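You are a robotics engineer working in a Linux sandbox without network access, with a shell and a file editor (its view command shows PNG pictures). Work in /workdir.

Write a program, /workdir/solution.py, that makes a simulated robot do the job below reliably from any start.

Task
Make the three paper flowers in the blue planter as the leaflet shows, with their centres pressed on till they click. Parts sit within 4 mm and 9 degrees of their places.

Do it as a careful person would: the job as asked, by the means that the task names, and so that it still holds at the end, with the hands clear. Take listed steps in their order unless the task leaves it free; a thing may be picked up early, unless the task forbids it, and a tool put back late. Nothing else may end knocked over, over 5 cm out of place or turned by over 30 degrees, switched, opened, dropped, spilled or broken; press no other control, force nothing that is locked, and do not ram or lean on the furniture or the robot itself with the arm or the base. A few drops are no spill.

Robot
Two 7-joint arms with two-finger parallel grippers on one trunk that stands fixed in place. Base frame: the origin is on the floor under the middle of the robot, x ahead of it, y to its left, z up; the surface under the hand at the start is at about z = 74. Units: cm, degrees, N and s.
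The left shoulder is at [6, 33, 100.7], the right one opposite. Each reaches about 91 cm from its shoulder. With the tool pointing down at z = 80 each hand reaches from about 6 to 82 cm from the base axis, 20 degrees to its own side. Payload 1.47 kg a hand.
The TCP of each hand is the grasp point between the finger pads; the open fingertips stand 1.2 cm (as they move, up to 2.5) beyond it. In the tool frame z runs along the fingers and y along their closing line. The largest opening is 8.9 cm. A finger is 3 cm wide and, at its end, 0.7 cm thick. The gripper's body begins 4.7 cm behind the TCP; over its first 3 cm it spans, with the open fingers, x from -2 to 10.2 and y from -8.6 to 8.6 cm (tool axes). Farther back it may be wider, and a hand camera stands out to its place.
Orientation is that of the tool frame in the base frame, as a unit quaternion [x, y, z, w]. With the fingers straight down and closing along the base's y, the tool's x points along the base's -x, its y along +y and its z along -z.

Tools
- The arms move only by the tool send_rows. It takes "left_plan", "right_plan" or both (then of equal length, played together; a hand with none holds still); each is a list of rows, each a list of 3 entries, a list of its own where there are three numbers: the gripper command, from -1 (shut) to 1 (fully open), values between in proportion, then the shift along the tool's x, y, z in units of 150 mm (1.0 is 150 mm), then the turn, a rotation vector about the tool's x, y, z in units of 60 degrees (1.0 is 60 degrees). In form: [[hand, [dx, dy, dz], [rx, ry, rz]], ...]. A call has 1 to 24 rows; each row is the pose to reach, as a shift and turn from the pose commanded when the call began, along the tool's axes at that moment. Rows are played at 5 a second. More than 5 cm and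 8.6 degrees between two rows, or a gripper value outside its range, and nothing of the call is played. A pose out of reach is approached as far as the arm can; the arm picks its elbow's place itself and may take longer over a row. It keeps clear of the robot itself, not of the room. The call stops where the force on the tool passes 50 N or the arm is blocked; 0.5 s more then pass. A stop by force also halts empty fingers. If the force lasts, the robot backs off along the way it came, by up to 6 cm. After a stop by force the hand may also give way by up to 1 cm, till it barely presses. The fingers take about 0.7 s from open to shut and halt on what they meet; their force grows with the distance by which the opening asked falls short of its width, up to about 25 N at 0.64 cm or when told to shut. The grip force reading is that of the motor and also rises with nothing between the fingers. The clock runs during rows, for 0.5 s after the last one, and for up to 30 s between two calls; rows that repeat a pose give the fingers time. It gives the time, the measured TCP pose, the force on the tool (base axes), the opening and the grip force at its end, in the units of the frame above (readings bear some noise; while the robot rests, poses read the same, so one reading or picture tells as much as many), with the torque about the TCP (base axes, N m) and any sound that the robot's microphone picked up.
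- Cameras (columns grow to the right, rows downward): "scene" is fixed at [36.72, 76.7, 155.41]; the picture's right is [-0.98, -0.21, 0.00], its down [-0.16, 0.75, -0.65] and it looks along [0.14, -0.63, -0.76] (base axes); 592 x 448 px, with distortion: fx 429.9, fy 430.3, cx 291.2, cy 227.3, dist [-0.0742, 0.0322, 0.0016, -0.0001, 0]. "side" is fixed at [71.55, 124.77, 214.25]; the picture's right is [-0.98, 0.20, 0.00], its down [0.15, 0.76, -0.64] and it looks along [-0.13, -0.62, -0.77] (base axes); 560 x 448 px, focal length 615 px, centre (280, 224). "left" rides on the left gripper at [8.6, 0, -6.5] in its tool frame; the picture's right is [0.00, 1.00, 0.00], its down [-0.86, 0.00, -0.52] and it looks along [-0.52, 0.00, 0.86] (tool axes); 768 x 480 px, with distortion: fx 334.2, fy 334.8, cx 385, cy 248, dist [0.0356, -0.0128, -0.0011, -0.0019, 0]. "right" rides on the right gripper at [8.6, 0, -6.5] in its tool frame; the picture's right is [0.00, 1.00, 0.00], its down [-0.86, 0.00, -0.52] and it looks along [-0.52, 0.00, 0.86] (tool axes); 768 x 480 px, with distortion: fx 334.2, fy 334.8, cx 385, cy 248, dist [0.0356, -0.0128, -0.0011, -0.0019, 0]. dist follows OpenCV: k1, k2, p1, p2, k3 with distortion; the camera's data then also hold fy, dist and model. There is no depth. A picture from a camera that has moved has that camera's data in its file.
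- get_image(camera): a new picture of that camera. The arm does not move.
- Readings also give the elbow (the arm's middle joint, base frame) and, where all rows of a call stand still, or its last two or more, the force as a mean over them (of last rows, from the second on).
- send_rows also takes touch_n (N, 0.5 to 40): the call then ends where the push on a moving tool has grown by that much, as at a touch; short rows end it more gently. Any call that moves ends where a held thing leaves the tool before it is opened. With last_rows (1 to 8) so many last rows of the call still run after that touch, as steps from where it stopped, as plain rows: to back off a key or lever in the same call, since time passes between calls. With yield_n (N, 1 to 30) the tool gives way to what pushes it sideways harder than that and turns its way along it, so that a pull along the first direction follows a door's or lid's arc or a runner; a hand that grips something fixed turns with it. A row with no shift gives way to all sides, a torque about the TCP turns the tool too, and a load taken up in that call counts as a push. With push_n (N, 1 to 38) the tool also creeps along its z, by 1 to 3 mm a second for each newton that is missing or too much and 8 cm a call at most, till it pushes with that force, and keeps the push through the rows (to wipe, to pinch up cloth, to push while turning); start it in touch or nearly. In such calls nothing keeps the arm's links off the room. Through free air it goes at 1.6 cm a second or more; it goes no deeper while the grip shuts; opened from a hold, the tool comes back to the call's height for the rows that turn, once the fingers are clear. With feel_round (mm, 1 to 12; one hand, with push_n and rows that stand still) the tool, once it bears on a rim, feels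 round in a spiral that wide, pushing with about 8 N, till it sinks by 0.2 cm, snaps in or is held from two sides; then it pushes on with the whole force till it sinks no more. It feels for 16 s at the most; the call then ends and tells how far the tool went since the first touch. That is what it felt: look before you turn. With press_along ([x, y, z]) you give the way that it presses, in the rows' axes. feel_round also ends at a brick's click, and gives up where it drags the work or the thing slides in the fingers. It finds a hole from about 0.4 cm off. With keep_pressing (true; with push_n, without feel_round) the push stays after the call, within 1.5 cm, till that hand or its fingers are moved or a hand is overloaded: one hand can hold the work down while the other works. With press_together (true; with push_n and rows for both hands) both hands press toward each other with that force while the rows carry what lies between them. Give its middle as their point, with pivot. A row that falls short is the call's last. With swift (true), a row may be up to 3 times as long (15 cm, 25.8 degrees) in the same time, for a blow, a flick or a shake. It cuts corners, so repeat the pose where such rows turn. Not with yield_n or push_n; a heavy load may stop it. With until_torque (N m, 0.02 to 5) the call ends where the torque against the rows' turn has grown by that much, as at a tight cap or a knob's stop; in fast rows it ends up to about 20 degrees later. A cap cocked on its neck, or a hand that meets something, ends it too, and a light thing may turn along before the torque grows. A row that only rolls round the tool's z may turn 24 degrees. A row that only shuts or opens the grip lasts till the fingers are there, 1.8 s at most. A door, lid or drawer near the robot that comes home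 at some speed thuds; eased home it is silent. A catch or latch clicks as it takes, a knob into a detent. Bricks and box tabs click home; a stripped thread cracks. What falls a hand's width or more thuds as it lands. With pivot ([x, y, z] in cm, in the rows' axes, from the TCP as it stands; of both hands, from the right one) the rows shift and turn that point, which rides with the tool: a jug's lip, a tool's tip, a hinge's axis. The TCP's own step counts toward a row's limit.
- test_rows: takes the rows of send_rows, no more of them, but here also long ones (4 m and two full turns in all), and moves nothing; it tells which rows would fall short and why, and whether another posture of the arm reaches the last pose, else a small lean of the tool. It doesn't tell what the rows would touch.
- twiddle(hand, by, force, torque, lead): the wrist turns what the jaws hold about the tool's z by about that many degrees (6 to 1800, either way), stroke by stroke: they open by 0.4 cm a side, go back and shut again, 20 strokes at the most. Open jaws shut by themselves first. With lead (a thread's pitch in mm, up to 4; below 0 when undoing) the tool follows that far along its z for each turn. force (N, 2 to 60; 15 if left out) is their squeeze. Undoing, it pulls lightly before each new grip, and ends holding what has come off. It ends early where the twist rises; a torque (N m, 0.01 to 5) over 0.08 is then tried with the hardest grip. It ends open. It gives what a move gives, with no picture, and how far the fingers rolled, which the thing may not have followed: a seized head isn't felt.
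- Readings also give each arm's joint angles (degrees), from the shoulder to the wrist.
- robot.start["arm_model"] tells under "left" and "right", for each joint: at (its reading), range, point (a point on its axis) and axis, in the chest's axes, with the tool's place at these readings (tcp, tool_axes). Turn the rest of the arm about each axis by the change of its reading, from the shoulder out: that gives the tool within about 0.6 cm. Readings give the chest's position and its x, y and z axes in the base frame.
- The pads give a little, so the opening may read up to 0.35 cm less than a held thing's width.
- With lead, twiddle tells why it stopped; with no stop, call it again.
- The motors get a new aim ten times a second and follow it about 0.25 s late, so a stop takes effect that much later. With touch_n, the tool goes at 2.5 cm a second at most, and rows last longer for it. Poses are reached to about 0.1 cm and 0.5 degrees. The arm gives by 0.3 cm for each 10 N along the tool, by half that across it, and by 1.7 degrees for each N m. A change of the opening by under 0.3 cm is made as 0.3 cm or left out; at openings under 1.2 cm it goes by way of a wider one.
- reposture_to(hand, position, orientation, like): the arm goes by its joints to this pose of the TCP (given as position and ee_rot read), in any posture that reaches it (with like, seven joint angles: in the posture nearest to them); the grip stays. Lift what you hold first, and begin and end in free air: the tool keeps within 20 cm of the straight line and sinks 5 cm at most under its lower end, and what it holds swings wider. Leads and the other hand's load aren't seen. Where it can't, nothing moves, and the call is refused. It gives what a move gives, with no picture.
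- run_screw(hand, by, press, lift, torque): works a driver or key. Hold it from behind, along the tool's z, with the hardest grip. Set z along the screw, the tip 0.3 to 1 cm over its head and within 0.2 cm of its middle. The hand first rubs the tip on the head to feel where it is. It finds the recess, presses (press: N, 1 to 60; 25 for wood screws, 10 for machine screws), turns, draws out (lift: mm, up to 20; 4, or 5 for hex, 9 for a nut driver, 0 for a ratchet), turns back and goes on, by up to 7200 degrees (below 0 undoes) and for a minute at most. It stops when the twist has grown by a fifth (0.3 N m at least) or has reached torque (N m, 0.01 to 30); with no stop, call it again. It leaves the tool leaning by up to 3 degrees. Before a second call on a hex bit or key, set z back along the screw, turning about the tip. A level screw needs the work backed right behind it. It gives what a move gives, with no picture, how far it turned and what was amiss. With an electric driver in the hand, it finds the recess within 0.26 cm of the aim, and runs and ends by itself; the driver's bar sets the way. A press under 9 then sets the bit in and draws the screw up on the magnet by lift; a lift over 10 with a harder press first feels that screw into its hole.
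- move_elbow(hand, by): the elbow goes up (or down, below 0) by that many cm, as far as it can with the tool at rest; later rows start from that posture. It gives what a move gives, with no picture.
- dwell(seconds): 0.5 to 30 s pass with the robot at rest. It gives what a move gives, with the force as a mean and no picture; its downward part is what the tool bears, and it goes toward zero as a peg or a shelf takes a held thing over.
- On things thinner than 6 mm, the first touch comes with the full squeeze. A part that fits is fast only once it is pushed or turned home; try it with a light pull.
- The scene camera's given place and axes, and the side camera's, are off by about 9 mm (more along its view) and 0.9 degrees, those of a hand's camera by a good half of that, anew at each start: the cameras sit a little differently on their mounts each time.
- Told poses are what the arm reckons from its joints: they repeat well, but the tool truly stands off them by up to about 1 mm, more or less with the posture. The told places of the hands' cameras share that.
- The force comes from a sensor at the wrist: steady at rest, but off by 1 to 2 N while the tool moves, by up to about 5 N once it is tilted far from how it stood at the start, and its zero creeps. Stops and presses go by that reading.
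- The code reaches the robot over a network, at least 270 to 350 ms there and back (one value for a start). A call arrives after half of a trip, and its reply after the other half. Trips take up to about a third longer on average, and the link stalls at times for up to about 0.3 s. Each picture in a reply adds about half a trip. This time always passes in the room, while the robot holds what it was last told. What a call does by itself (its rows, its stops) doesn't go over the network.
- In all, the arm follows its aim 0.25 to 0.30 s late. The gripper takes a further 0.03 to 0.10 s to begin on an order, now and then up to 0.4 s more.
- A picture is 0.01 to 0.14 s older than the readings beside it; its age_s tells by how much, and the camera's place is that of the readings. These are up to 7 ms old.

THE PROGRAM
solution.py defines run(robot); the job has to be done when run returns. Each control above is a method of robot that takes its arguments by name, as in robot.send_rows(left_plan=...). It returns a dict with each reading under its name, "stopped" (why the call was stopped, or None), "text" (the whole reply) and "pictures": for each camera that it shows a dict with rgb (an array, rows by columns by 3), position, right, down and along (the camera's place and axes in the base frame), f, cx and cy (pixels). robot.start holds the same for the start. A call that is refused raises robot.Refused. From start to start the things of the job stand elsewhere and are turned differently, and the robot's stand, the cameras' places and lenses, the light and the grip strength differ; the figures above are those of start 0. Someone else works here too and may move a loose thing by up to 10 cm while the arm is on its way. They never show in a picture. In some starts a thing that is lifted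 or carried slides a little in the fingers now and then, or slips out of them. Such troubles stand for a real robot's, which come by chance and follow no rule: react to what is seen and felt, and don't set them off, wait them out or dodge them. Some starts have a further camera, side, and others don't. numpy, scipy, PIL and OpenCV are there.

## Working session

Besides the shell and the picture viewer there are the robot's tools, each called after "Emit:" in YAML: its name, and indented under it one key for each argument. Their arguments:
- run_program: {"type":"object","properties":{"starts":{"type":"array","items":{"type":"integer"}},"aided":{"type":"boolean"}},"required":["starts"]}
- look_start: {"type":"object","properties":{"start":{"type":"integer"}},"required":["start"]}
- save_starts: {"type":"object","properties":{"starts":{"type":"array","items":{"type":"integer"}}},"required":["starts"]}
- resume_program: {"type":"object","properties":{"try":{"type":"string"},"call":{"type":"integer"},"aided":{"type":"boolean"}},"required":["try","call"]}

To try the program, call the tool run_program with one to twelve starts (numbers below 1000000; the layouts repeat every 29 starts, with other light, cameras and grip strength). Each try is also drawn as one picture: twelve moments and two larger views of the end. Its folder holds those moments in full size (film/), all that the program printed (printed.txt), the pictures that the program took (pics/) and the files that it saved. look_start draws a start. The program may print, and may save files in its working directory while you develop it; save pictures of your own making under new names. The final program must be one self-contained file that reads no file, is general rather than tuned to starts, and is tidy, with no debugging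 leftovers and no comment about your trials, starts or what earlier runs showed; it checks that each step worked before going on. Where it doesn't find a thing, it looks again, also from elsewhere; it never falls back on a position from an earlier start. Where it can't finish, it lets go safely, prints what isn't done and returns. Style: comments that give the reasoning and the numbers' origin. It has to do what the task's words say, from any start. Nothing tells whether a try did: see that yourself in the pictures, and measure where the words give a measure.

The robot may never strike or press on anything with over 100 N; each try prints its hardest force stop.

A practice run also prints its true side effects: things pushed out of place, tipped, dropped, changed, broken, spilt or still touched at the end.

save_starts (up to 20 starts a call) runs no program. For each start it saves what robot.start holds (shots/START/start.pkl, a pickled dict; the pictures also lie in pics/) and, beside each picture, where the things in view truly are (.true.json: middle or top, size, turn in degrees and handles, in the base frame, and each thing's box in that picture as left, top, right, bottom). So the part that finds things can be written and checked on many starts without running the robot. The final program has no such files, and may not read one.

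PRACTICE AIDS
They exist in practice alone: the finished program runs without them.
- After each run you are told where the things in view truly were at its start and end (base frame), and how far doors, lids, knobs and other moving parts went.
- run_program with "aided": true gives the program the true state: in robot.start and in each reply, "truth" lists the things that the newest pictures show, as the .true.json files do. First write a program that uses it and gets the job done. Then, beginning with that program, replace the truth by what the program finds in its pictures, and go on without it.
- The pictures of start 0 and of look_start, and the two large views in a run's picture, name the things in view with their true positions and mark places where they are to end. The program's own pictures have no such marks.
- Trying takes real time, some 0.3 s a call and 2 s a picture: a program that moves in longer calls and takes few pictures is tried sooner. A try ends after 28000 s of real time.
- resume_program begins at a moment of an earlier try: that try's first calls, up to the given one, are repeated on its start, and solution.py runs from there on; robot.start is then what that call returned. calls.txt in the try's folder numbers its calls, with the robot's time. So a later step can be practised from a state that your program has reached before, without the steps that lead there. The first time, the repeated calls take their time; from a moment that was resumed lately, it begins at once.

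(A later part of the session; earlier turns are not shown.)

```bash
cd /workdir/w; cat src/d_arm.py src/e_motion.py
```

```text
# ---------------------------------------------------------------- arms

FULL_GAP = 8.9
WRIST_BEHIND = 24.7   # from the TCP back to the sixth joint, by the arm model
REACH = 63.5          # shoulder to wrist: 64.9 at full stretch, where the arm moves badly
NEAREST = 27.0        # nearer than this the forearm folds on to the upper arm


class Arm:
    """One arm with its gripper and camera. Poses are where the camera says that the tool is."""

    def __init__(self, robot, name, readings):
        self.robot, self.name, self.readings = robot, name, readings
        self.side = 1 if name == "left" else -1
        model = robot.start["arm_model"][name]
        chest = frame(readings["chest position"], np.array(readings["chest axes"]).T)
        self.zero = np.array(model["at"])
        self.limits = np.array(model["range"]) + [6, -6]
        self.pivots = apply(chest, model["point"])
        self.axes = np.array(model["axis"]) @ chest[:3, :3].T
        self.axes /= norm(self.axes, axis=1, keepdims=True)
        self.tool = rigid(chest @ frame(model["tcp"], np.array(model["tool_axes"]).T))
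        self.limits[5, 0] = 10        # at 0 the wrist's first and last joints line up, and it turns wildly
        self.shoulder = self.pivots[0]
        self.mount = np.eye(4)        # the camera's true seat, seen from its told one
        self.offset = np.zeros(3)     # takes this arm's measurements into the frame of both
        self.error = np.eye(4)        # the tool by the camera less the tool by the joints, up to 2.5 mm
        self.table_colour = None
        self.opening = self.gap
        self.load = None              # the thing in the fingers
        self.hold = None              # its pose in the tool frame
        self.grasped = None           # the same as it was when taken, or after it last slid
        self.clicked = False          # whether a snap has been heard since this was last reset
        self.view = View(robot.start["pictures"][name], self)   # the newest picture

    @property
    def joints(self):
        return np.array(self.readings[self.name + "_joint angles"], float)

    @property
    def gap(self):
        return float(self.readings[self.name + "_finger_gap"])

    @property
    def force(self):
        return np.array(self.readings[self.name + "_force"], float)

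    @property
    def told(self):
        axes = Rotation.from_quat(self.readings[self.name + "_ee_rot"]).as_matrix()
        return frame(self.readings[self.name + "_position"], axes)

    @property
    def pose(self):
        told = self.told
        return frame(told[:3, 3] + self.error[:3, 3], told[:3, :3] @ self.error[:3, :3])

    def forward(self, joints):
        """The tool's pose, and each joint's point and axis."""
        axes, point = np.eye(3), np.zeros(3)
        pivots, hinges = np.empty((7, 3)), np.empty((7, 3))
        for i, turn in enumerate(self.axes * (joints - self.zero)[:, None]):
            pivots[i], hinges[i] = axes @ self.pivots[i] + point, axes @ self.axes[i]
            axes = axes @ rotation(turn)
            point = pivots[i] - axes @ self.pivots[i]
        return frame(point, axes) @ self.tool, pivots, hinges

    def solve(self, pose):
        """Joint angles for a pose, or None. The spare freedom keeps the third and fifth joints near
        zero: the elbow then stands over the line from shoulder to wrist, not out in the room."""
        wrist = pose[:3, 3] - WRIST_BEHIND * pose[:3, 2] - self.shoulder
        if norm(wrist) > REACH + 8:   # the sixth joint lies 7.6 beside the tool's axis
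            return None
        joints = np.array([-self.side * heading(wrist), 15, 0, 85, 0, 70, 0])
        now, _, hinges = self.forward(joints)
        rest = now[:3, :3].T @ pose[:3, :3]
        roll = heading([rest[0, 0] + rest[1, 1], rest[1, 0] - rest[0, 1]])
        joints[6] = roll * np.sign(hinges[6] @ now[:3, 2])
        dislike = np.array([0, 0, 16, 0, 1, 0, 0])
        for _ in range(25):
            now, pivots, hinges = self.forward(joints)
            miss = np.r_[pose[:3, 3] - now[:3, 3], 20 * np.radians(turn_of(pose[:3, :3] @ now[:3, :3].T))]
            if np.abs(miss).max() < 0.05:
                joints[6] = wrap(joints[6])
                inside = np.all((joints > self.limits[:, 0]) & (joints < self.limits[:, 1]))
                return joints if inside and NEAREST < norm(pivots[5] - self.shoulder) < REACH else None
            jacobian = np.vstack([np.cross(hinges, now[:3, 3] - pivots).T, 20 * hinges.T])
            left, gains, right = np.linalg.svd(jacobian)
            step = np.degrees((miss @ left * gains / (gains ** 2 + 0.3)) @ right[:6])
            spare = right[6]
            step -= 0.7 * spare * (spare @ (dislike * (joints + step))) / (spare @ (dislike * spare) + 0.05)
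            joints += step * min(1, 25 / np.abs(step).max())
            joints[3] = max(joints[3], 12)
        return None

    def call(self, control, **arguments):
        try:
            reply = getattr(self.robot, control)(**arguments)
        except self.robot.Refused as refusal:
            raise Trouble(f"{control} was refused: {refusal}") from None
        self.readings.update(reply)
        self.clicked |= "snap" in str(reply.get("heard"))
        if self.load:
            self.load.pose = self.pose @ self.hold
        return reply

    def send(self, poses, **options):
        back = inverse(self.pose)
        command = float(np.clip(2 * self.opening / FULL_GAP - 1, -1, 1))
        rows = [[command, ((back @ pose)[:3, 3] / 15).tolist(), (turn_of(back @ pose) / 60).tolist()] for pose in poses]
        return self.call("send_rows", **{self.name + "_plan": rows}, **options)

    def line(self, goal, step=2.5, **options):
        """Go straight to a pose; the reply says whether something stopped the tool."""
        while True:
            start = self.pose
            way = inverse(start) @ goal
            count = int(max(norm(way[:3, 3]) / step, norm(turn_of(way)) / 6)) + 1
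            reply = self.send([between(start, goal, (i + 1) / count) for i in range(min(count, 24))], **options)
            if count <= 24 or reply["stopped"]:
                return reply

    def move(self, goal, step=2.5):
        """Go straight to a pose through what should be free air. Rows count from the pose last
        aimed at, which after a push is not where the tool is; a second go makes up for that."""
        for allowed in (0.4, 1.0):
            stopped = self.line(goal, step)["stopped"]
            if stopped:
                raise Trouble(f"the {self.name} arm was stopped: {stopped}")
            if norm(self.pose[:3, 3] - goal[:3, 3]) < allowed:
                return
        raise Trouble(f"the {self.name} arm fell short")

    def swing(self, goal, joints, splits=2):
        """Go by the joints, as long runs of rows would let the elbow drift. The robot refuses
        very wide swings, which are then made in halves."""
        axes = Rotation.from_matrix(goal[:3, :3] @ self.error[:3, :3].T)
        try:
            reply = self.call("reposture_to", hand=self.name, position=(goal[:3, 3] - self.error[:3, 3]).tolist(),
                              orientation=axes.as_quat().tolist(), like=joints.tolist())
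        except Trouble:
            if not splits:
                raise
            halfway = (self.joints + joints) / 2
            self.swing(self.forward(halfway)[0], halfway, splits - 1)
            return self.swing(goal, joints, splits - 1)
        if reply["stopped"]:
            raise Trouble(f"the {self.name} arm was stopped: {reply['stopped']}")

    def grip(self, opening):
        self.opening = opening
        return self.send([self.pose] * 2)

    def look(self):
        self.view = View(self.call("get_image", camera=self.name)["pictures"][self.name], self)
        self.trust(self.view)
        return self.view

    def trust(self, view):
        """The camera's place agrees with the pictures better than the told pose of the tool does."""
        told, seen = self.told, view.tool
        self.error = frame(seen[:3, 3] - told[:3, 3], told[:3, :3].T @ seen[:3, :3])
        if self.load:
            self.load.pose = seen @ self.hold


# ---------------------------------------------------------------- moving among things

# The rest of the hand as boxes in the tool frame, +y half: the body in three steps, the box on
# its back, the camera and the camera's stalk. Measured in the fixed cameras' pictures.
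HAND = [((-2.3, 0, -8), (2.3, 5.2, -4.7)), ((-3.0, 0, -11.5), (3.0, 5.2, -8)),
        ((-3.8, 0, -16), (3.8, 5.2, -11.5)), ((-5.5, 0, -12), (-3.2, 1.8, -8)),
        ((7.2, 0, -10), (11.3, 2.2, -5.8)), ((3.5, 0, -13.5), (8.5, 1.2, -8.5))]
LINK_RADII = np.array([9.0, 8.0, 8.0, 7.0, 5.5])
ROOMY = 2.5   # clearance for moves by the joints, whose path is known only to about 1 cm


def links(pose, pivots, hinges):
    """The arm as a chain of points: shoulder, elbow, both ends of the forearm, and down the wrist."""
    forearm = hinges[4] * (hinges[4] @ (pivots[5] - pivots[3]))
    return np.vstack([pivots[0], pivots[3], pivots[5] - forearm, pivots[5], apply(pose, [(0, 0, -25), (0, 0, -19)])])


def box_distance(points, boxes):
    low, high = np.array(boxes, float).transpose(1, 0, 2)
    outside = np.maximum(np.maximum(low - points[:, None], points[:, None] - high), 0)
    return np.sqrt((outside ** 2).sum(-1).min(initial=1e4))


def clearance(arm, pose, joints, gap, cloud, mate=None, load=None):
    """How far the arm, hand and load (kind, pose in the tool) stay from a cloud of points and the table.
    The points of mate, the flower that is being worked on, do not count against pads and load."""
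    boxes = finger_boxes(gap) + HAND
    back = inverse(pose)

    def near(points):
        local = apply(back, points)
        local = local[norm(local - [1, 0, -5], axis=1) < 19]
        local[:, 1] = np.abs(local[:, 1])
        return local

    room = box_distance(near(cloud), boxes)
    if mate is not None:   # it is centred between the fingers, so less room will do
        room = min(room, box_distance(near(mate), boxes[2:]) + 0.7)
    lowest = np.array(boxes[2:], float).mean(1) @ (pose[2, :3] * [1, 0, 1]) + pose[2, 3] - np.array(
        [np.abs(pose[2, :3]) @ [(b[0] - a[0]) / 2, b[1], (b[2] - a[2]) / 2] for a, b in boxes[2:]])
    room = min(room, lowest.min() - TABLE - BOARD)
    if load:
        kind, hold = load
        local = apply(inverse(pose @ hold), cloud) - UP * kind.height / 2
        beside = np.maximum(norm(local[:, :2], axis=1) - kind.span, 0)
        room = min(room, np.hypot(beside, np.maximum(np.abs(local[:, 2]) - kind.height / 2, 0)).min())
    chain = links(*arm.forward(joints))
    for start, end, radius in zip(chain, chain[1:], LINK_RADII):
        way, points = end - start, cloud - start
        along = np.clip(points @ way / (way @ way), 0, 1)
        room = min(room, np.sqrt(((points - along[:, None] * way) ** 2).sum(1).min()) - radius)
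    return min(room, (chain[2:, 2] - LINK_RADII[1:]).min() - TABLE - BOARD)


def arm_cloud(arm, joints):
    """An arm at rest, as points that the other arm must keep clear of."""
    pose, *hinges = arm.forward(joints)
    chain = links(pose, *hinges)
    ball = lathe((0.7, -0.7), (1, 0), (0.7, 0.7))[::3]
    skin = [start + (end - start) * part + ball * radius for start, end, radius in zip(chain, chain[1:], LINK_RADII)
            for part in np.linspace(0, 1, int(norm(end - start) / 7) + 2)]
    hand = np.vstack([corners(*box) * [1, side, 1] for box in finger_boxes(arm.gap) + HAND for side in (1, -1)])
    return np.vstack(skin + [apply(pose, hand)])


class Route:
    """Plans one arm's way among fixed points, with the opening and the load that it has now."""

    def __init__(self, arm, cloud):
        self.arm, self.cloud = arm, cloud
        self.load = (arm.load.kind, arm.hold) if arm.load else None

    def room(self, pose, joints):
        """Clearance, counting the table and the pegs on the boards against fingertips and load too."""
        ends = apply(pose, corners(*finger_boxes(self.arm.gap)[0]) * [1, 0, 1])
        if self.load:
            ends = np.vstack([ends, apply(pose @ self.load[1], self.load[0].points)])
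        return min(clearance(self.arm, pose, joints, self.arm.gap, self.cloud, load=self.load),
                   ends[:, 2].min() - TABLE - BOARD)

    def roomy(self, pose, least):
        joints = self.arm.solve(pose)
        return joints is not None and self.room(pose, joints) > least

    def ladder(self, pose, joints):
        """Roomy places (pose, joints, corners of the way there) on the way up from a pose.
        The way bends where the reach ends or something overhangs, towards the shoulder if it can."""
        least = min(self.room(pose, joints) - 0.3, 1.0)
        inwards = heading(self.arm.shoulder - pose[:3, 3])
        bends = [np.zeros(3)] + [apply(spin(inwards + turn), (far, 0, 0))
                                 for turn in (0, 180, 45, -45, 90, -90, 135, -135) for far in (1.5, 3)]
        rungs, way, last = [], [pose], None
        for _ in range(10):
            if self.room(pose, joints) > ROOMY:
                rungs.append((pose, joints, way))
            for bend in bends:
                higher = shifted(pose, 3 * UP + bend)
                solved = self.arm.solve(higher)
                if solved is not None and self.room(higher, solved) > least:
                    pose, joints, way, last = higher, solved, way[:-1 if bend is last else None] + [higher], bend
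                    break
            else:
                break
        return rungs

    def leads_out(self, pose):
        """Whether there is a way up from a pose to the free air over the flowers."""
        return any(rung[0][2, 3] > TABLE + 12 for rung in self.ladder(pose, self.arm.solve(pose)))

    def free(self, start, end):
        """Whether the way by the joints is roomy, and sags less than the 5 cm that the robot allows."""
        count = int(np.abs((end[1] - start[1]) * [1, 1, 0.7, 0.8, 0.5, 0.5, 0.25]).max() / 3) + 2
        floor = min(start[0][2, 3], end[0][2, 3]) - 4
        for part in sorted(np.arange(1, count) / count, key=lambda part: abs(part - 0.5)):
            joints = start[1] + (end[1] - start[1]) * part
            pose = self.arm.forward(joints)[0]
            if pose[2, 3] < floor or self.room(pose, joints) < ROOMY:
                return False
        return True

    def straight(self, goal):
        """Whether a nearby pose can be reached on a straight line, in the posture that the arm has."""
        start, joints = self.arm.pose, self.arm.joints
        way = inverse(start) @ goal
        length, turn = norm(way[:3, 3]), norm(turn_of(way))
        if length > 22 or turn > 35:
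            return False
        least = np.clip(self.room(start, joints) - 0.3, 0.3, 1.0)
        for part in np.linspace(0, 1, int(length / 1.5 + turn / 8) + 2)[1:]:
            pose, before = between(start, goal, part), joints
            joints = self.arm.solve(pose)
            if joints is None or np.abs(joints - before).max() > 30 or self.room(pose, joints) < least:
                return False
        return True

    def plan(self, goal, start=None):
        """The lowest pair of rungs, over the start (pose, joints) and over the goal, with a free way between."""
        joints = self.arm.solve(goal)
        if joints is None:
            return None
        pairs = itertools.product(enumerate(self.ladder(*(start or (self.arm.pose, self.arm.joints)))),
                                  enumerate(self.ladder(goal, joints)))
        for (_, start), (_, end) in sorted(pairs, key=lambda pair: pair[0][0] + pair[1][0]):
            if self.free(start, end):
                return start, end
        return None

    def follow(self, goal):
        """Go to the goal; False if there is no way."""
        if self.straight(goal):
            self.arm.move(goal)
            return True
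        for _ in range(4):
            plan = self.plan(goal)
            if plan is None:
                return False
            start, end = plan
            if len(start[2]) == 1:
                self.arm.swing(*end[:2])
                for pose in end[2][-2::-1]:
                    self.arm.move(pose)
                return True
            for pose in start[2][1:]:   # then plan again, from the posture that the arm has chosen
                self.arm.move(pose)
        return False
```

```bash
cd /workdir/w; cat src/f_bench.py
```

```text
# ---------------------------------------------------------------- the table and what is on it

KIT = {(SHORT, "green"): 2, (TALL, "green"): 1, (LEAF, "green"): 3, (LARGE, "pink"): 2, (LARGE, "purple"): 1,
       (SMALL, "white"): 2, (SMALL, "orange"): 1, (CENTRE, "yellow"): 3}

# How far a thing may be from where it is expected: along its x, y, z, and about them.
ROUGH = np.array([1, 1, 1, 25, 25, 25.0])
LOOSE = np.array([0.5, 0.5, 0.3, 5, 5, 10.0])
STANDING = np.array([0.5, 0.5, 0.05, 0.5, 0.5, 1.0])
LEVEL = np.array([0.7, 0.7, 0.5, 0.1, 0.1, 10.0])
MISFIT = 0.3   # right poses leave a tenth or so of the silhouette unexplained, wrong ones over a third


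def aimed(point, axes, sight):
    """The tool pose with these axes that has a point at this place in its camera's frame."""
    return frame(point - axes @ apply(CAMERA_IN_TOOL, sight), axes)


class Bench:
    """What is known of the table, and the means to look at it."""

    def __init__(self, robot):
        readings = dict(robot.start)
        self.arms = [Arm(robot, name, readings) for name in ("right", "left")]
        self.planter = Thing(PLANTER, "pale blue", np.eye(4))
        self.things = []
        # Until the table has been seen, the hands stay higher than a stem in its socket.
        self.room = grid(np.arange(48, 100, 3.0), np.arange(-70, 70, 3.0), [TABLE + 19]).reshape(-1, 3)

    def other(self, arm):
        return self.arms[arm is self.arms[0]]

    def home(self, arm):
        """High in front of its own shoulder, out of the other arm's way."""
        return frame((arm.shoulder[0] + 26, arm.shoulder[1] + 2 * arm.side, TABLE + 28), leaning(180, 0))

    def cloud(self, arm, without=(), parked=True):
        """Everything that this arm must not touch, with the other arm at home or where it is now."""
        other = self.other(arm)
        return np.vstack([self.room, arm_cloud(other, other.solve(self.home(other)) if parked else other.joints)]
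                         + [thing.cloud for thing in self.things if thing is not arm.load and thing not in without])

    def forget(self, thing):
        self.things.remove(thing)

    def dropped(self, arm):
        """Whether the load is gone: the fingers are told to shut, and do so only then."""
        if arm.load is None or arm.gap > 0.25:
            return False
        print(f"The {arm.load} slipped from the fingers.")
        self.forget(arm.load)
        arm.load = None
        return True

    def check_grip(self, arm):
        if self.dropped(arm):
            raise Trouble("the hand is empty")

    def park(self, arm):
        if norm(arm.pose - self.home(arm)) > 1:
            if not Route(arm, self.cloud(arm, parked=False)).follow(self.home(arm)):
                raise Trouble(f"no way home for the {arm.name} arm")

    def reach(self, arm, goal):
        """Bring an arm to a pose, by way of its home if need be; False if there is no way."""
        self.park(self.other(arm))
        route, home = Route(arm, self.cloud(arm)), self.home(arm)
        there = route.follow(goal)
        if not there and route.plan(goal, (home, arm.solve(home))):
            self.park(arm)
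            there = route.follow(goal)
        self.check_grip(arm)
        return there

    def travel(self, arm, goal):
        if not self.reach(arm, goal):
            raise Trouble(f"no free way for the {arm.name} arm")

    def visit(self, arm, choices):
        """For each list of poses, take a picture from the first one that the arm can get to."""
        route, views = Route(arm, self.cloud(arm)), []
        for poses in choices:
            if any(route.roomy(pose, ROOMY) and self.reach(arm, pose) for pose in poses):
                views.append(arm.look())
        return views

    def far_side(self, arm, point):
        """The yaw that puts the camera on the side away from the shoulder, the middle of the wrist's range."""
        return heading(point - arm.shoulder) + 180

    def overview(self, arm, shift=0):
        """Pictures straight down from 38 cm, each 85 cm wide, over this arm's half of the table.
        The last is from home: it shows the near edge, which the fingers hide in the others."""
        points = [np.array([x + shift, (y + shift) * arm.side, TABLE + 27])
                  for x, y in ((48, 8), (72, 14), (70, 38), (54, 46), (46, 30))]
        return self.visit(arm, [[frame(point + lift * UP, leaning(self.far_side(arm, point), pitch))
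                                 for lift in (0, 4) for pitch in (-35, -25, -45)] for point in points] + [[self.home(arm)]])

    def circle_planter(self, arm):
        """Seven pictures of the planter's holes, with the hand turned in as different ways as it can be."""
        route, top = Route(arm, self.cloud(arm)), self.hole(0)
        poses = []
        for turn, pitch in itertools.product(range(-135, 136, 15), (-55, -30, -5)):
            axes = leaning(self.far_side(arm, top) + turn, pitch)
            choices = (aimed(top, axes, (0, -0.2 * distance, distance)) for distance in (27, 31, 35, 39))
            poses += [(turn, pose) for pose in itertools.islice((p for p in choices if route.roomy(p, ROOMY)), 1)]
        chosen = poses[:1]
        while len(chosen) < min(7, len(poses)):
            chosen.append(max(poses, key=lambda new: min(norm(new[1][:3, :3] - old[:3, :3]) for _, old in chosen)))
        return self.visit(arm, [[pose] for _, pose in sorted(chosen, key=lambda choice: choice[0])])

    def viewpoints(self, arm, thing, axes):
        """Two tool poses with these axes from which a thing shows well from different sides; or none.
        They are 17 cm from it if there is room, as from there the least of it is hidden."""
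        route, marks = Route(arm, self.cloud(arm)), apply(thing.pose, thing.kind.marks)
        options = []
        for distance in (17, 20, 24, 28, 33):
            for sight in circle(0.38 * distance, distance, 12):
                pose = aimed(marks.mean(0), axes, sight)
                view = arm.view.imagined(pose)
                shown = view.sample(view.unhidden(self.hiders(thing, view)), view.project(marks)[None]).mean()
                if shown > 0.6 and route.roomy(pose, 1.3):
                    options.append((shown - 0.02 * distance, sight / distance, pose))
            if sum(worth > 0.9 - 0.02 * distance for worth, *_ in options) > 4:
                break
        pairs = [(a[0] + b[0] + min(norm(a[1] - b[1]), 0.7), a[2], b[2])
                 for a, b in itertools.combinations(options, 2) if norm(a[1] - b[1]) > 0.3]
        return max(pairs, key=lambda pair: pair[0], default=())[1:]

    def stereo(self, arm, thing, axes):
        """Two pictures of a thing from above. They are taken by this arm, and with the hand turned as it
        will be for the work, if that can be done: the errors of that posture then cancel."""
        yaw = heading(axes[:, 1]) - 90
        turns = (0, 35, -35, 70, -70, 120, -120, 180)
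        for arm, pitches in itertools.product((arm, self.other(arm)), ((-35, -15), (-55, 5))):
            for turn, pitch in itertools.product(turns, pitches):
                poses = sorted(self.viewpoints(arm, thing, leaning(yaw + turn, pitch)), key=lambda pose: norm(pose - arm.pose))
                views = [arm.look() for pose in poses if self.reach(arm, pose)]
                if len(views) == 2:
                    return views
        raise Trouble(f"no place from which to look at the {thing}")

    def hole(self, along):
        return apply(self.planter.pose, (along, 0, PLANTER.height))

    def measure_table_colour(self, arm, views):
        points = grid(np.arange(30, 75.0), np.arange(-45, 45.0), [TABLE])[:, :, 0]
        tones = np.vstack([chroma(view.sample(view.rgb, view.project(points)))
                           [view.sample(view.unhidden(), view.project(points)) > 0] for view in views])
        middle = np.median(tones, axis=0)
        table = (norm(tones[:, :2] - middle[:2], axis=1) < 0.15) & (np.abs(tones[:, 2] - middle[2] + 0.2) < 0.4)
        arm.table_colour = np.median(tones[table], axis=0) * np.float32([1, 1, 1, 0])

    def calibrate(self, arm, views):
        """Bundle adjustment of the camera's seat and the planter's place on the holes seen from all round."""
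        for _ in range(2):   # the second pass finds the holes that the first, rough seat missed
            found = [(view, along, find_hole(view, self.hole(along))) for view in views for along in HOLES]
            found = [(view, along, view.project(point)) for view, along, point in found if point is not None]
            if len(found) < 10:
                return False
            before = self.planter.pose

            def residual(values):
                arm.mount = frame(values[:3], rotation(values[3:6]))
                arm.offset = UP * values[6]
                self.planter.pose = before @ frame((*values[7:9], 0)) @ spin(values[9])
                misses = [view.project(self.hole(along)) - pixel for view, along, pixel in found]
                return np.concatenate([*misses, values[:6] * 0.4])   # the seat is off by some 6 mm and 0.6 degrees

            result = least_squares(residual, np.zeros(10), loss="soft_l1", f_scale=0.5)
            misses = residual(result.x)[:-6]
        arm.trust(arm.look())
        return np.percentile(np.abs(misses), 85) < 0.8

    def hiders(self, thing, view):
        """The shapes (kind, pose) that may stand before a thing in a view, or be mistaken for it."""
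        return [(other.shape, view.tool @ view.hold if other is view.load else other.pose)
                for other in self.things if other is not thing
                and (other is view.load or other.colour == thing.colour
                     or other.top > thing.top + 0.4 and thing is not view.load)]

    def patches(self, thing, views, margin=0.6, cell=0.06):
        return [Patch(view, thing.shape, thing.colour, thing.pose, self.hiders(thing, view), margin, cell)
                for view in views]

    def best_patches(self, thing, views, count=4, **options):
        """The cut-outs of the views that show the thing wholly and from near."""
        views = [view for view in views if np.all(np.abs(view.project(thing.middle) - view.centre) < view.size / 2)]
        patches = self.patches(thing, views, **options)
        worth = []
        for patch in patches:
            drawn = patch.draw(thing.pose)
            weight = patch.weight + patch.hub
            seen = (patch.seen * weight * cv2.dilate(drawn, disc(0.6 / patch.cell))).sum()
            shown = min((drawn * weight).sum(), 1.3 * seen) / (drawn.sum() + 1)
            worth.append(shown ** 3 / norm(patch.view.camera[:3, 3] - thing.middle) * (shown > 0.4))
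        return [patches[i] for i in np.argsort(worth)[::-1][:count] if worth[i] > 0]

    def make_out(self, thing, views):
        """Find how a roughly placed part lies: flat, askew on some edge, on its side or upside down."""
        kind = thing.kind
        patches = self.best_patches(thing, views, margin=1.6, cell=0.1)
        if len(patches) < 2:
            return False
        middle = frame(thing.middle, thing.pose[:3, :3] if kind in STEMS else rotation(UP * heading(thing.pose[:, 0])))
        ways = [(turn, LEVEL if kind is CENTRE else ROUGH) for turn in ((0, 0, 0), (180, 0, 0))]
        if kind is CENTRE:   # its outline tells too little of a tilt, so it is only tried in the ways it can rest
            ways += [(turn_of(spin(yaw)[:3, :3] @ rotation([90, 0, 0])), LEVEL * [1, 1, 1, 1, 1, 3]) for yaw in range(0, 360, 60)]
        elif kind not in STEMS:
            ways += [(turn, ROUGH) for turn in [(25, 0, 0), (-25, 0, 0), (0, 25, 0), (0, -25, 0)]
                     + [(90, 0, 0), (-90, 0, 0)] * (kind is LEAF)]
        fits = [fit(patches, kind, middle @ frame(axes=rotation(turn)) @ frame(-kind.middle), spread, joint=middle)
                for turn, spread in ways]
        # Most parts stand upright, so another way of lying has to fit clearly better.
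        thing.pose = min(fits, key=lambda found: found[1] * (1 if found[0][2, 2] > 0.7 else 1.15))[0]
        return self.locate(thing, [patch.view for patch in patches])

    def refine(self, thing, views, spread, joint=None):
        """Fit a thing to these views; if it is not there, leave it as it was and return False."""
        before = thing.pose
        for margin, cell in ((1.5, 0.12), (0.6, 0.06)):
            patches = self.patches(thing, views, margin, cell)
            thing.pose = fit(patches, thing.kind, before, spread, thing.pose, joint)[0]
        thing.misfit = misfit(patches, thing.pose)
        if thing.misfit > MISFIT:
            thing.pose = before
        return thing.misfit <= MISFIT

    def locate(self, thing, views):
        """Refine the pose of a part that rests on the table."""
        spread = LEVEL if thing.kind is CENTRE else STANDING if thing.sunk else LOOSE
        return self.refine(thing, views, spread, frame(thing.middle))

    def place_planter(self, pose):
        """Set the planter level on the table at this pose, with its flowers."""
        change = frame((*pose[:2, 3], TABLE)) @ spin(heading(pose[:, 0])) @ inverse(self.planter.pose)
        for thing in [self.planter] + [thing for thing in self.things if thing.flower is not None]:
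            thing.pose = rigid(change @ thing.pose)

    def find_planter(self, views):
        """Place the planter roughly. Only blue and wood have a vote, as flowers may stand over it."""
        votes = Map(views, TABLE + PLANTER.height).votes
        blue, wood = votes[NAMES.index("blue")], votes[NAMES.index("wood")]
        for pose in Map.matches(blue / (blue + wood + 0.1), PLANTER, 0.3, 1):
            self.place_planter(pose @ spin(180 * (pose[:, 0] @ self.planter.pose[:, 0] < 0)))
            return True
        return False

    def follow_planter(self, arm):
        """See whether the planter has been moved, by the outline of its top."""
        before, views = self.planter.pose, self.circle_planter(arm)
        found = self.find_planter(views + self.overview(arm))
        for _ in range(2):   # the flowers that mask it are better placed the second time
            top = Thing(PLANTER.above(PLANTER.height), "blue", self.planter.pose)
            found = found and self.refine(top, views, STANDING * [2, 2, 1, 0.1, 0.1, 5])
            self.place_planter(top.pose)
        if found and np.abs(apply(self.planter.pose, PLANTER.points) - apply(before, PLANTER.points)).max() > 0.3:
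            print("The planter has been moved.")
            return True
        self.place_planter(before)
        return False

    def shapes(self, level=TABLE):
        """The known things that could be mistaken for a part on this level, or could hide it."""
        return [(thing.shape, thing.pose) for thing in self.things
                if all(thing is not arm.load for arm in self.arms) and (thing is not self.planter or level < thing.top)]

    def find_stems(self, views):
        """Standing stems are the thin columns that are green at every height."""
        green = np.mean([Map(views, TABLE + z, self.shapes()).share("green") for z in (4.5, 6.5, 8.5, 10.5)], axis=0)
        for pose in Map.matches(green, Kind("shaft", [circle(0.45, 0)]), 0.4, 5):
            stem = Thing(TALL, "green", shifted(pose, UP * BOARD))
            stem.sunk = SOCKET_HEIGHT
            patches = self.best_patches(stem, views, 5, margin=1.0, cell=0.1)
            if len(patches) < 2:
                continue
            fits = []
            for kind in STEMS:
                for patch in patches:
                    patch.shape = kind.above(stem.sunk)
                fits.append((*fit(patches, kind, stem.pose, STANDING), kind))
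            stem.pose, _, stem.kind = min(fits, key=lambda found: found[1])
            if self.missing(stem.kind, "green") and self.locate(stem, [patch.view for patch in patches]):
                self.things += [stem, Thing(SOCKET, "wood", frame(stem.pose[:3, 3]))]

    def find_fallen_stems(self, views):
        """A stem that lies or leans is a rod of green in space; its collar tells which end is the foot."""
        heights = TABLE + np.arange(0.6, 10, 0.6)
        maps = (Map(views, z, self.shapes(z)) for z in heights)
        blobs, count = ndimage.label([(level.share("green") > 0.7) & (level.count > 1) for level in maps], np.ones((3, 3, 3)))
        for label in np.argsort(-np.bincount(blobs.ravel())[1:])[:3] + 1:
            layer, i, j = np.nonzero(blobs == label)
            points = np.column_stack([Map.XY[i, j], heights[layer]])
            axis = np.linalg.svd(points - points.mean(0), full_matrices=False)[2][0]
            along = (points - points.mean(0)) @ axis
            middle = points.mean(0) + axis * (along.min() + along.max()) / 2
            for kind in sorted(STEMS, key=lambda kind: abs(kind.height - TIP - np.ptp(along))):
                stem = Thing(kind, "green", frame(middle, tipped(axis)) @ frame(-kind.middle))
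                if np.ptp(along) > 5 and self.missing(kind, "green") and self.make_out(stem, views):
                    self.things.append(stem)
                    break

    def missing(self, kind, colour):
        return KIT[kind, colour] - sum(thing.kind is kind and thing.colour == colour for thing in self.things)

    def find_flat_parts(self, views, floor, ground):
        """Match the parts' top views on one level. ground marks the cells that a part may lie among."""
        level = Map(views, floor + 0.8, self.shapes(floor + 0.8))
        for kind, colour in KIT:
            if kind in STEMS or not self.missing(kind, colour):
                continue
            for pose in Map.matches(level.share(colour), kind, 0.25, self.missing(kind, colour) + 3):
                around = np.abs(norm(Map.XY - pose[:2, 3], axis=-1) - kind.span - 1.5) < 1
                thing = Thing(kind, colour, shifted(pose, UP * (floor - TABLE)))
                if self.missing(kind, colour) and ground[around].mean() > 0.5 and self.make_out(thing, views):
                    self.things.append(thing)

    def find_parts(self, views):
        """Add the parts that these views show and that are not yet known."""
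        if any(self.missing(kind, "green") for kind in STEMS):
            self.find_stems(views)
        # A part lies on wood or by the planter, unlike the flowers printed on the leaflet.
        near_planter = Map.footprint(PLANTER, self.planter.pose, 5.0)
        self.find_flat_parts(views, TABLE + BOARD / 2, Map.bare(views, TABLE + BOARD / 2) | near_planter)
        if any(self.missing(*part) for part in KIT):
            self.find_flat_parts(views, self.planter.top + 0.5, near_planter)
        if any(self.missing(kind, "green") for kind in STEMS):
            self.find_fallen_stems(views)

    def map_room(self, views):
        """Carve away the space through which some view saw the table. What remains, and is no part
        of the job, is furniture or wall: the leaflet, the tin, the basket, and whatever they hide."""
        levels = np.arange(0.5, 30, 2.5)
        solid = np.array([~Map.bare(views, TABLE + z) for z in levels])
        for thing in self.things:
            solid[0] &= ~Map.footprint(thing.kind, thing.pose, 3.0 if thing is self.planter else 1.5)
        solid[0] = ndimage.binary_opening(solid[0], disc(1.5 / Map.CELL)) & (Map.XY[..., 0] > 33)
        solid[0] = ndimage.binary_closing(np.pad(solid[0], 9, "edge"), disc(2 / Map.CELL))[9:-9, 9:-9]
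        columns = np.cumprod(solid, axis=0)[:, ::5, ::5] > 0
        columns = np.concatenate([columns[:1], columns, *[columns[-1:]] * 12])   # walls go on upwards
        skin = columns & ~ndimage.binary_erosion(columns, border_value=1)
        layer, i, j = np.nonzero(skin)
        self.room = np.column_stack([Map.XY[::5, ::5][i, j], TABLE + levels[0] + 2.5 * layer])

    def survey(self):
        """Look over the table, calibrate both cameras, and find the parts and the furniture."""
        views = {arm: [arm.view] + self.overview(arm) for arm in self.arms}
        for arm in self.arms:
            self.measure_table_colour(arm, views[arm])
        for arm in self.arms[::-1]:
            for attempt in range(3):
                if self.find_planter(views[arm]):
                    views[arm] += self.circle_planter(arm)
                    if self.calibrate(arm, views[arm]):
                        break
                views[arm] = self.overview(arm, 3 * attempt - 3)
            else:
                raise Trouble(f"the {arm.name} camera does not show the planter's holes")
        self.things = [self.planter]
        views = sum(views.values(), [])
        self.find_parts(views)
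        for arm in self.arms:
            if any(self.missing(*part) for part in KIT):
                views += self.overview(arm, 5)
                self.find_parts(views)
        self.map_room(views)

    def search(self, kind, colour):
        """Look over the table for a part whose place is not known, from somewhere else each time."""
        views = []
        for shift, arm in itertools.product((0, None, 5, -5), self.arms[::-1] if kind in (*STEMS, LARGE) else self.arms):
            if not self.missing(kind, colour):
                return
            views += self.circle_planter(arm) if shift is None else self.overview(arm, shift)
            self.find_parts(views)
```

```bash
cd /workdir/w; cat src/g_grasp.py
```

```text
# ---------------------------------------------------------------- grasps

# The leaflet's steps, each with the parts for the holes in the order of HOLES.
STEPS = [[(SHORT, "green"), (SHORT, "green"), (TALL, "green")], [(LEAF, "green")] * 3,
         [(LARGE, "pink"), (LARGE, "pink"), (LARGE, "purple")],
         [(SMALL, "white"), (SMALL, "white"), (SMALL, "orange")], [(CENTRE, "yellow")] * 3]
# In the leaflet the leaves point 35 degrees left of the planter's length, and one petal of each ring along it.
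YAW = {LEAF: 35.0}
# Where the hubs come to rest, over the top of the green shaft.
STACK = {LARGE: 0.0, SMALL: 1.15, CENTRE: 2.5}
# The pads' corners go this far over a hub's foot: as low as the petals let them.
PINCH = {LEAF: 0.35, LARGE: 0.5, SMALL: 0.65, CENTRE: 0.35}
STEM_GRIP = 4.4          # below the tip, so that the pads bear on the shaft
PITCHES = (-58, 32)      # on the table, beyond these the hand's back or its camera would touch
SNUG = 0.9               # the least clearance for slow, straight moves
ASKEW = 10.0             # a part tilted by more is laid flat before it is mounted

# berth is the tool's axes at the flower, or None if the part is only to be laid down again.
Grasp = collections.namedtuple("Grasp", "cost arm yaw pitch berth")


def opening_for(kind):
    """Petals rise outwards, so the fingers get deepest on a ring if they only just pass its hub."""
    return 2 * kind.radius + (0.6 if kind.folds else 1.9 if kind in STEMS else 1.1)


def hover(kind):
    """How high over its way in a part is brought before it is looked at. A stem may have slid 4 cm on the way."""
    return 4.5 if kind in STEMS else 2.5


def waist(kind):
    """The point of a part's axis that is held."""
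    return UP * (kind.height - STEM_GRIP if kind in STEMS else 0.8)


def grasp_pose(thing, yaw, pitch):
    """A standing stem is held with the middle of the pads, all else with their lowest corners."""
    kind, axes = thing.kind, leaning(yaw, pitch)
    point = apply(thing.pose, waist(kind))
    if kind in STEMS and thing.tilt < 45:
        return frame(point - axes @ (0, 0, 0.6), axes)
    floor = max(apply(thing.pose, kind.points)[:, 2].min(), TABLE)
    if thing.tilt < 45:
        point[2] = max(point[2] - 0.8 + PINCH[kind], floor + 0.35)
        return frame(point - axes @ (1.3 * np.clip(pitch / 20, -1, 1), 0, 2.5), axes)
    # A part that is to be turned over is held as far from the corner as the table allows,
    # or else the other corner would stand out below it afterwards.
    corner = max(0, 1.5 - (point[2] - floor - 0.3) / max(np.sin(np.radians(abs(pitch))), 0.1))
    return frame(point - axes @ (corner * np.sign(pitch), 0, 2.3), axes)


def squared(kind, hold):
    """A part's pose in the tool once the jaws have centred it and set its axis square to them."""
    axis = hold[:3, 2]
    about = np.cross(axis, axis * [1, 0, 1])
    axes = rotation(about / (norm(about) + 1e-9) * angle_between(axis, axis * [1, 0, 1])) @ hold[:3, :3]
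    return frame(apply(hold, waist(kind)) * [1, 0, 1] - axes @ waist(kind), axes)


def lean(hold):
    """The pitch of the hand at which the part in it is upright."""
    return -np.degrees(np.arctan2(hold[0, 2], -hold[2, 2]))


def resting_pitch(kind, hold):
    """The pitch at which to set a part down, and how far that leaves it from upright. A part that is
    let go within 35 degrees of upright falls on its foot; else it is turned as far as the hand can."""
    left = lean(hold) - np.clip(lean(hold), *PITCHES)
    if kind is CENTRE and 35 < abs(left) < 85:   # from there it would tumble over, but on its side it stays put
        left = 85 * np.sign(left)
    return lean(hold) - left, abs(left)


def awkwardness(thing, pose, pitch):
    """How badly a grasp suits the part's shape; None if it cannot work."""
    kind, closing = thing.kind, pose[:3, 1] @ thing.pose[:3, :3]
    skew = np.degrees(np.arcsin(min(abs(closing[2]), 1)))
    if skew > 20:
        return None
    cost = skew / 6 + 3 * sum(abs(pose[:3, 1] @ failed[:, 1]) > 0.9 for failed in thing.failed)
    if kind in (LEAF, SMALL):   # between two petals the fingers get deeper
        cost += (1 + np.cos(np.radians(kind.folds * heading(closing)))) * (1.2 if kind is LEAF else 0.5)
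    best = -22 if kind in STEMS else -37 * (thing.tilt < 45)
    return cost + abs((lean(inverse(pose) @ thing.pose) if thing.tilt < 45 else pitch / 3) - best) / 12


class Planner(Bench):
    """Chooses the arm and the hand's turn for taking a part and for putting it in its place."""

    def flower(self, along):
        """What is mounted over a hole, from the stem up."""
        return sorted((thing for thing in self.things if thing.flower == along), key=lambda thing: thing.pose[2, 3])

    def seat(self, kind, along):
        """The pose of a part in the finished flower, if the stem stands upright."""
        stem = STEPS[0][HOLES.index(along)][0]
        height = 0 if kind in STEMS else COLLAR if kind is LEAF else stem.height - TIP + STACK[kind]
        return self.planter.pose @ frame((along, 0, PLANTER.height - HOLE_DEPTH + height)) @ spin(YAW.get(kind, 0))

    def way_in(self, kind, along):
        """How far a part goes down from where it enters to its seat."""
        stem = STEPS[0][HOLES.index(along)][0]
        return HOLE_DEPTH if kind in STEMS else self.seat(stem, along)[2, 3] + stem.height - self.seat(kind, along)[2, 3]

    def strain(self, arm, poses, gap, cloud, mate=None, load=None, least=SNUG):
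        """The cost of working at these poses, which grows as room, reach and the wrist's turn run out."""
        room = np.inf
        for pose in poses:
            joints = arm.solve(pose)
            if joints is None:
                return np.inf
            room = min(room, clearance(arm, pose, joints, gap, cloud, mate, load))
            if room < least:
                return np.inf
        return 1.5 * max(0, 3 - room) + (joints[6] / 110) ** 2 + max(0, 45 - joints[3]) / 20

    def berths(self, arm, thing, hold, along):
        """The ways (cost, the part's pose) in which an arm can put the part that it holds so on its seat."""
        kind, mates = thing.kind, [mate for mate in self.flower(along) if mate is not thing]
        cloud = self.cloud(arm, [thing, *mates] + [self.planter] * (kind in STEMS))
        mate = np.vstack([mate.cloud for mate in mates] + [self.planter.cloud])
        for turn in np.arange(0, 360, 360 / (kind.folds or 18)):
            seat = self.seat(kind, along) @ spin(turn)
            poses = [shifted(seat, UP * rise) @ inverse(hold) for rise in np.linspace(0, self.way_in(kind, along) + hover(kind) + 0.5, 3)]
            cost = self.strain(arm, poses, opening_for(kind), cloud, mate, (kind, hold))
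            if cost < np.inf:
                yield cost, seat

    def mates(self, thing):
        """The points of a part, and of the flower that it is on."""
        return np.vstack([mate.cloud for mate in (self.flower(thing.flower) if thing.flower is not None else [thing])])

    def headroom(self, thing, pose):
        """How far the tool must rise from a grasp for its fingertips to pass 3 cm over the part or its flower."""
        return self.mates(thing)[:, 2].max() + 3.0 - apply(pose, (0, 0, 2.5))[2]

    def grasps(self, thing, arms=None, least=SNUG):
        """The grasps (cost, arm, yaw, pitch) that leave this much room and have a way out, cheapest first."""
        kind, found, routes = thing.kind, [], {}
        pitches = ((PITCHES[0], -45, -30, 0, 15, PITCHES[1]) if thing.tilt > 45
                   else (-30, -20, -8) if kind in STEMS else (-55, -46, -38, -25, -8, 15))
        mate = self.mates(thing)
        for arm in arms or self.arms:
            cloud = self.cloud(arm, self.flower(thing.flower) if thing.flower is not None else [thing])
            routes[arm] = Route(arm, cloud)
            for yaw, pitch in itertools.product(range(0, 360, 15), pitches):
                pose = grasp_pose(thing, yaw, pitch)
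                cost = awkwardness(thing, pose, pitch)
                if cost is not None:
                    over = shifted(pose, UP * self.headroom(thing, pose))
                    cost += self.strain(arm, [pose, over], opening_for(kind), cloud, mate, least=least)
                    found += [(cost, arm, yaw, pitch, over)] * bool(cost < np.inf)
        for *grasp, over in sorted(found, key=lambda grasp: grasp[0]):
            if routes[grasp[1]].leads_out(over):
                yield grasp

    def cramped(self, thing):
        """Whether a loose part lies so near the planter that the flowers will be in the way of taking it."""
        if thing.kind in STEMS or norm(self.planter.cloud[:, :2] - thing.middle[:2], axis=1).min() > 12:
            return False
        now = self.things
        self.things = [other for other in now if other.kind not in STEMS]
        self.things += [Thing(kind, colour, self.seat(kind, along)) for step in STEPS[:3] for along, (kind, colour) in zip(HOLES, step)]
        cramped = next(self.grasps(thing, least=1.6), None) is None
        self.things = now
        return cramped

    def ready(self, thing):
        """Whether a part lies so that it can be held well enough for mounting."""
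        if thing.kind is CENTRE:   # one that is askew shows it by resting neither on the table nor on a board
            return thing.tilt < ASKEW and abs(abs(thing.pose[2, 3] - TABLE - BOARD / 2) - BOARD / 2) < 0.22
        return thing.kind in STEMS or thing.tilt < ASKEW

    def choose(self, thing, along, arms=None, least=SNUG):
        """The best grasp: one in which the part can go to its seat, or else one in which it can be laid down better."""
        best, detour = Grasp(np.inf, None, 0, 0, None), 8.0
        for cost, arm, yaw, pitch in self.grasps(thing, arms, least):
            if cost >= best.cost:
                break
            hold = squared(thing.kind, inverse(grasp_pose(thing, yaw, pitch)) @ thing.pose)
            options = [(detour + resting_pitch(thing.kind, hold)[1] / 3, None)] * (thing.kind not in STEMS)
            if along is not None and self.ready(thing) and (thing.kind in STEMS or -50 < lean(hold) < -20):
                options += [(more, (seat @ inverse(hold))[:3, :3]) for more, seat in self.berths(arm, thing, hold, along)]
            for more, berth in options:
                if cost + more < best.cost:
                    best = Grasp(cost + more, arm, yaw, pitch, berth)
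        if best.arm is not None:
            return best
        if arms or least == SNUG:   # as a last resort, with either arm and with half the room
            return self.choose(thing, along, None, SNUG if arms else SNUG / 2)
        self.forget(thing)   # so that it is looked at afresh
        raise Trouble(f"no way to take hold of the {thing}")

    def clearing(self, arm):
        """The tool pose at which to lay the load down: on the bare strip of table before the boards,
        which both arms reach from all sides, and as far from other things as may be."""
        thing, hold = arm.load, arm.hold
        pitch = resting_pitch(thing.kind, hold)[0]
        ends = np.vstack([apply(hold, thing.kind.points), corners(*finger_boxes(arm.gap)[0])])
        cloud, options = self.cloud(arm), []
        for spot in grid([35.0, 38.0], np.arange(-24, 25, 4.0), [TABLE]).reshape(-1, 3):
            free = norm(cloud[cloud[:, 2] < TABLE + 20, :2] - spot[:2], axis=1).min()
            for yaw in range(0, 360, 30) if free > thing.kind.span + 2 else ():
                axes = leaning(yaw, pitch)
                pose = frame(spot - axes @ apply(hold, thing.kind.middle) * [1, 1, 0] - (ends @ axes[2]).min() * UP, axes)
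                cost = self.strain(arm, [pose, shifted(pose, 6 * UP)], opening_for(thing.kind), cloud, load=(thing.kind, hold))
                options.append((cost + max(0, 14 - free) + abs(spot[1]) / 15 + norm(spot - thing.middle) / 20, pose))
        cost, pose = min(options, key=lambda option: option[0], default=(np.inf, None))
        if cost == np.inf:
            raise Trouble(f"no room to lay down the {thing}")
        return pose
```

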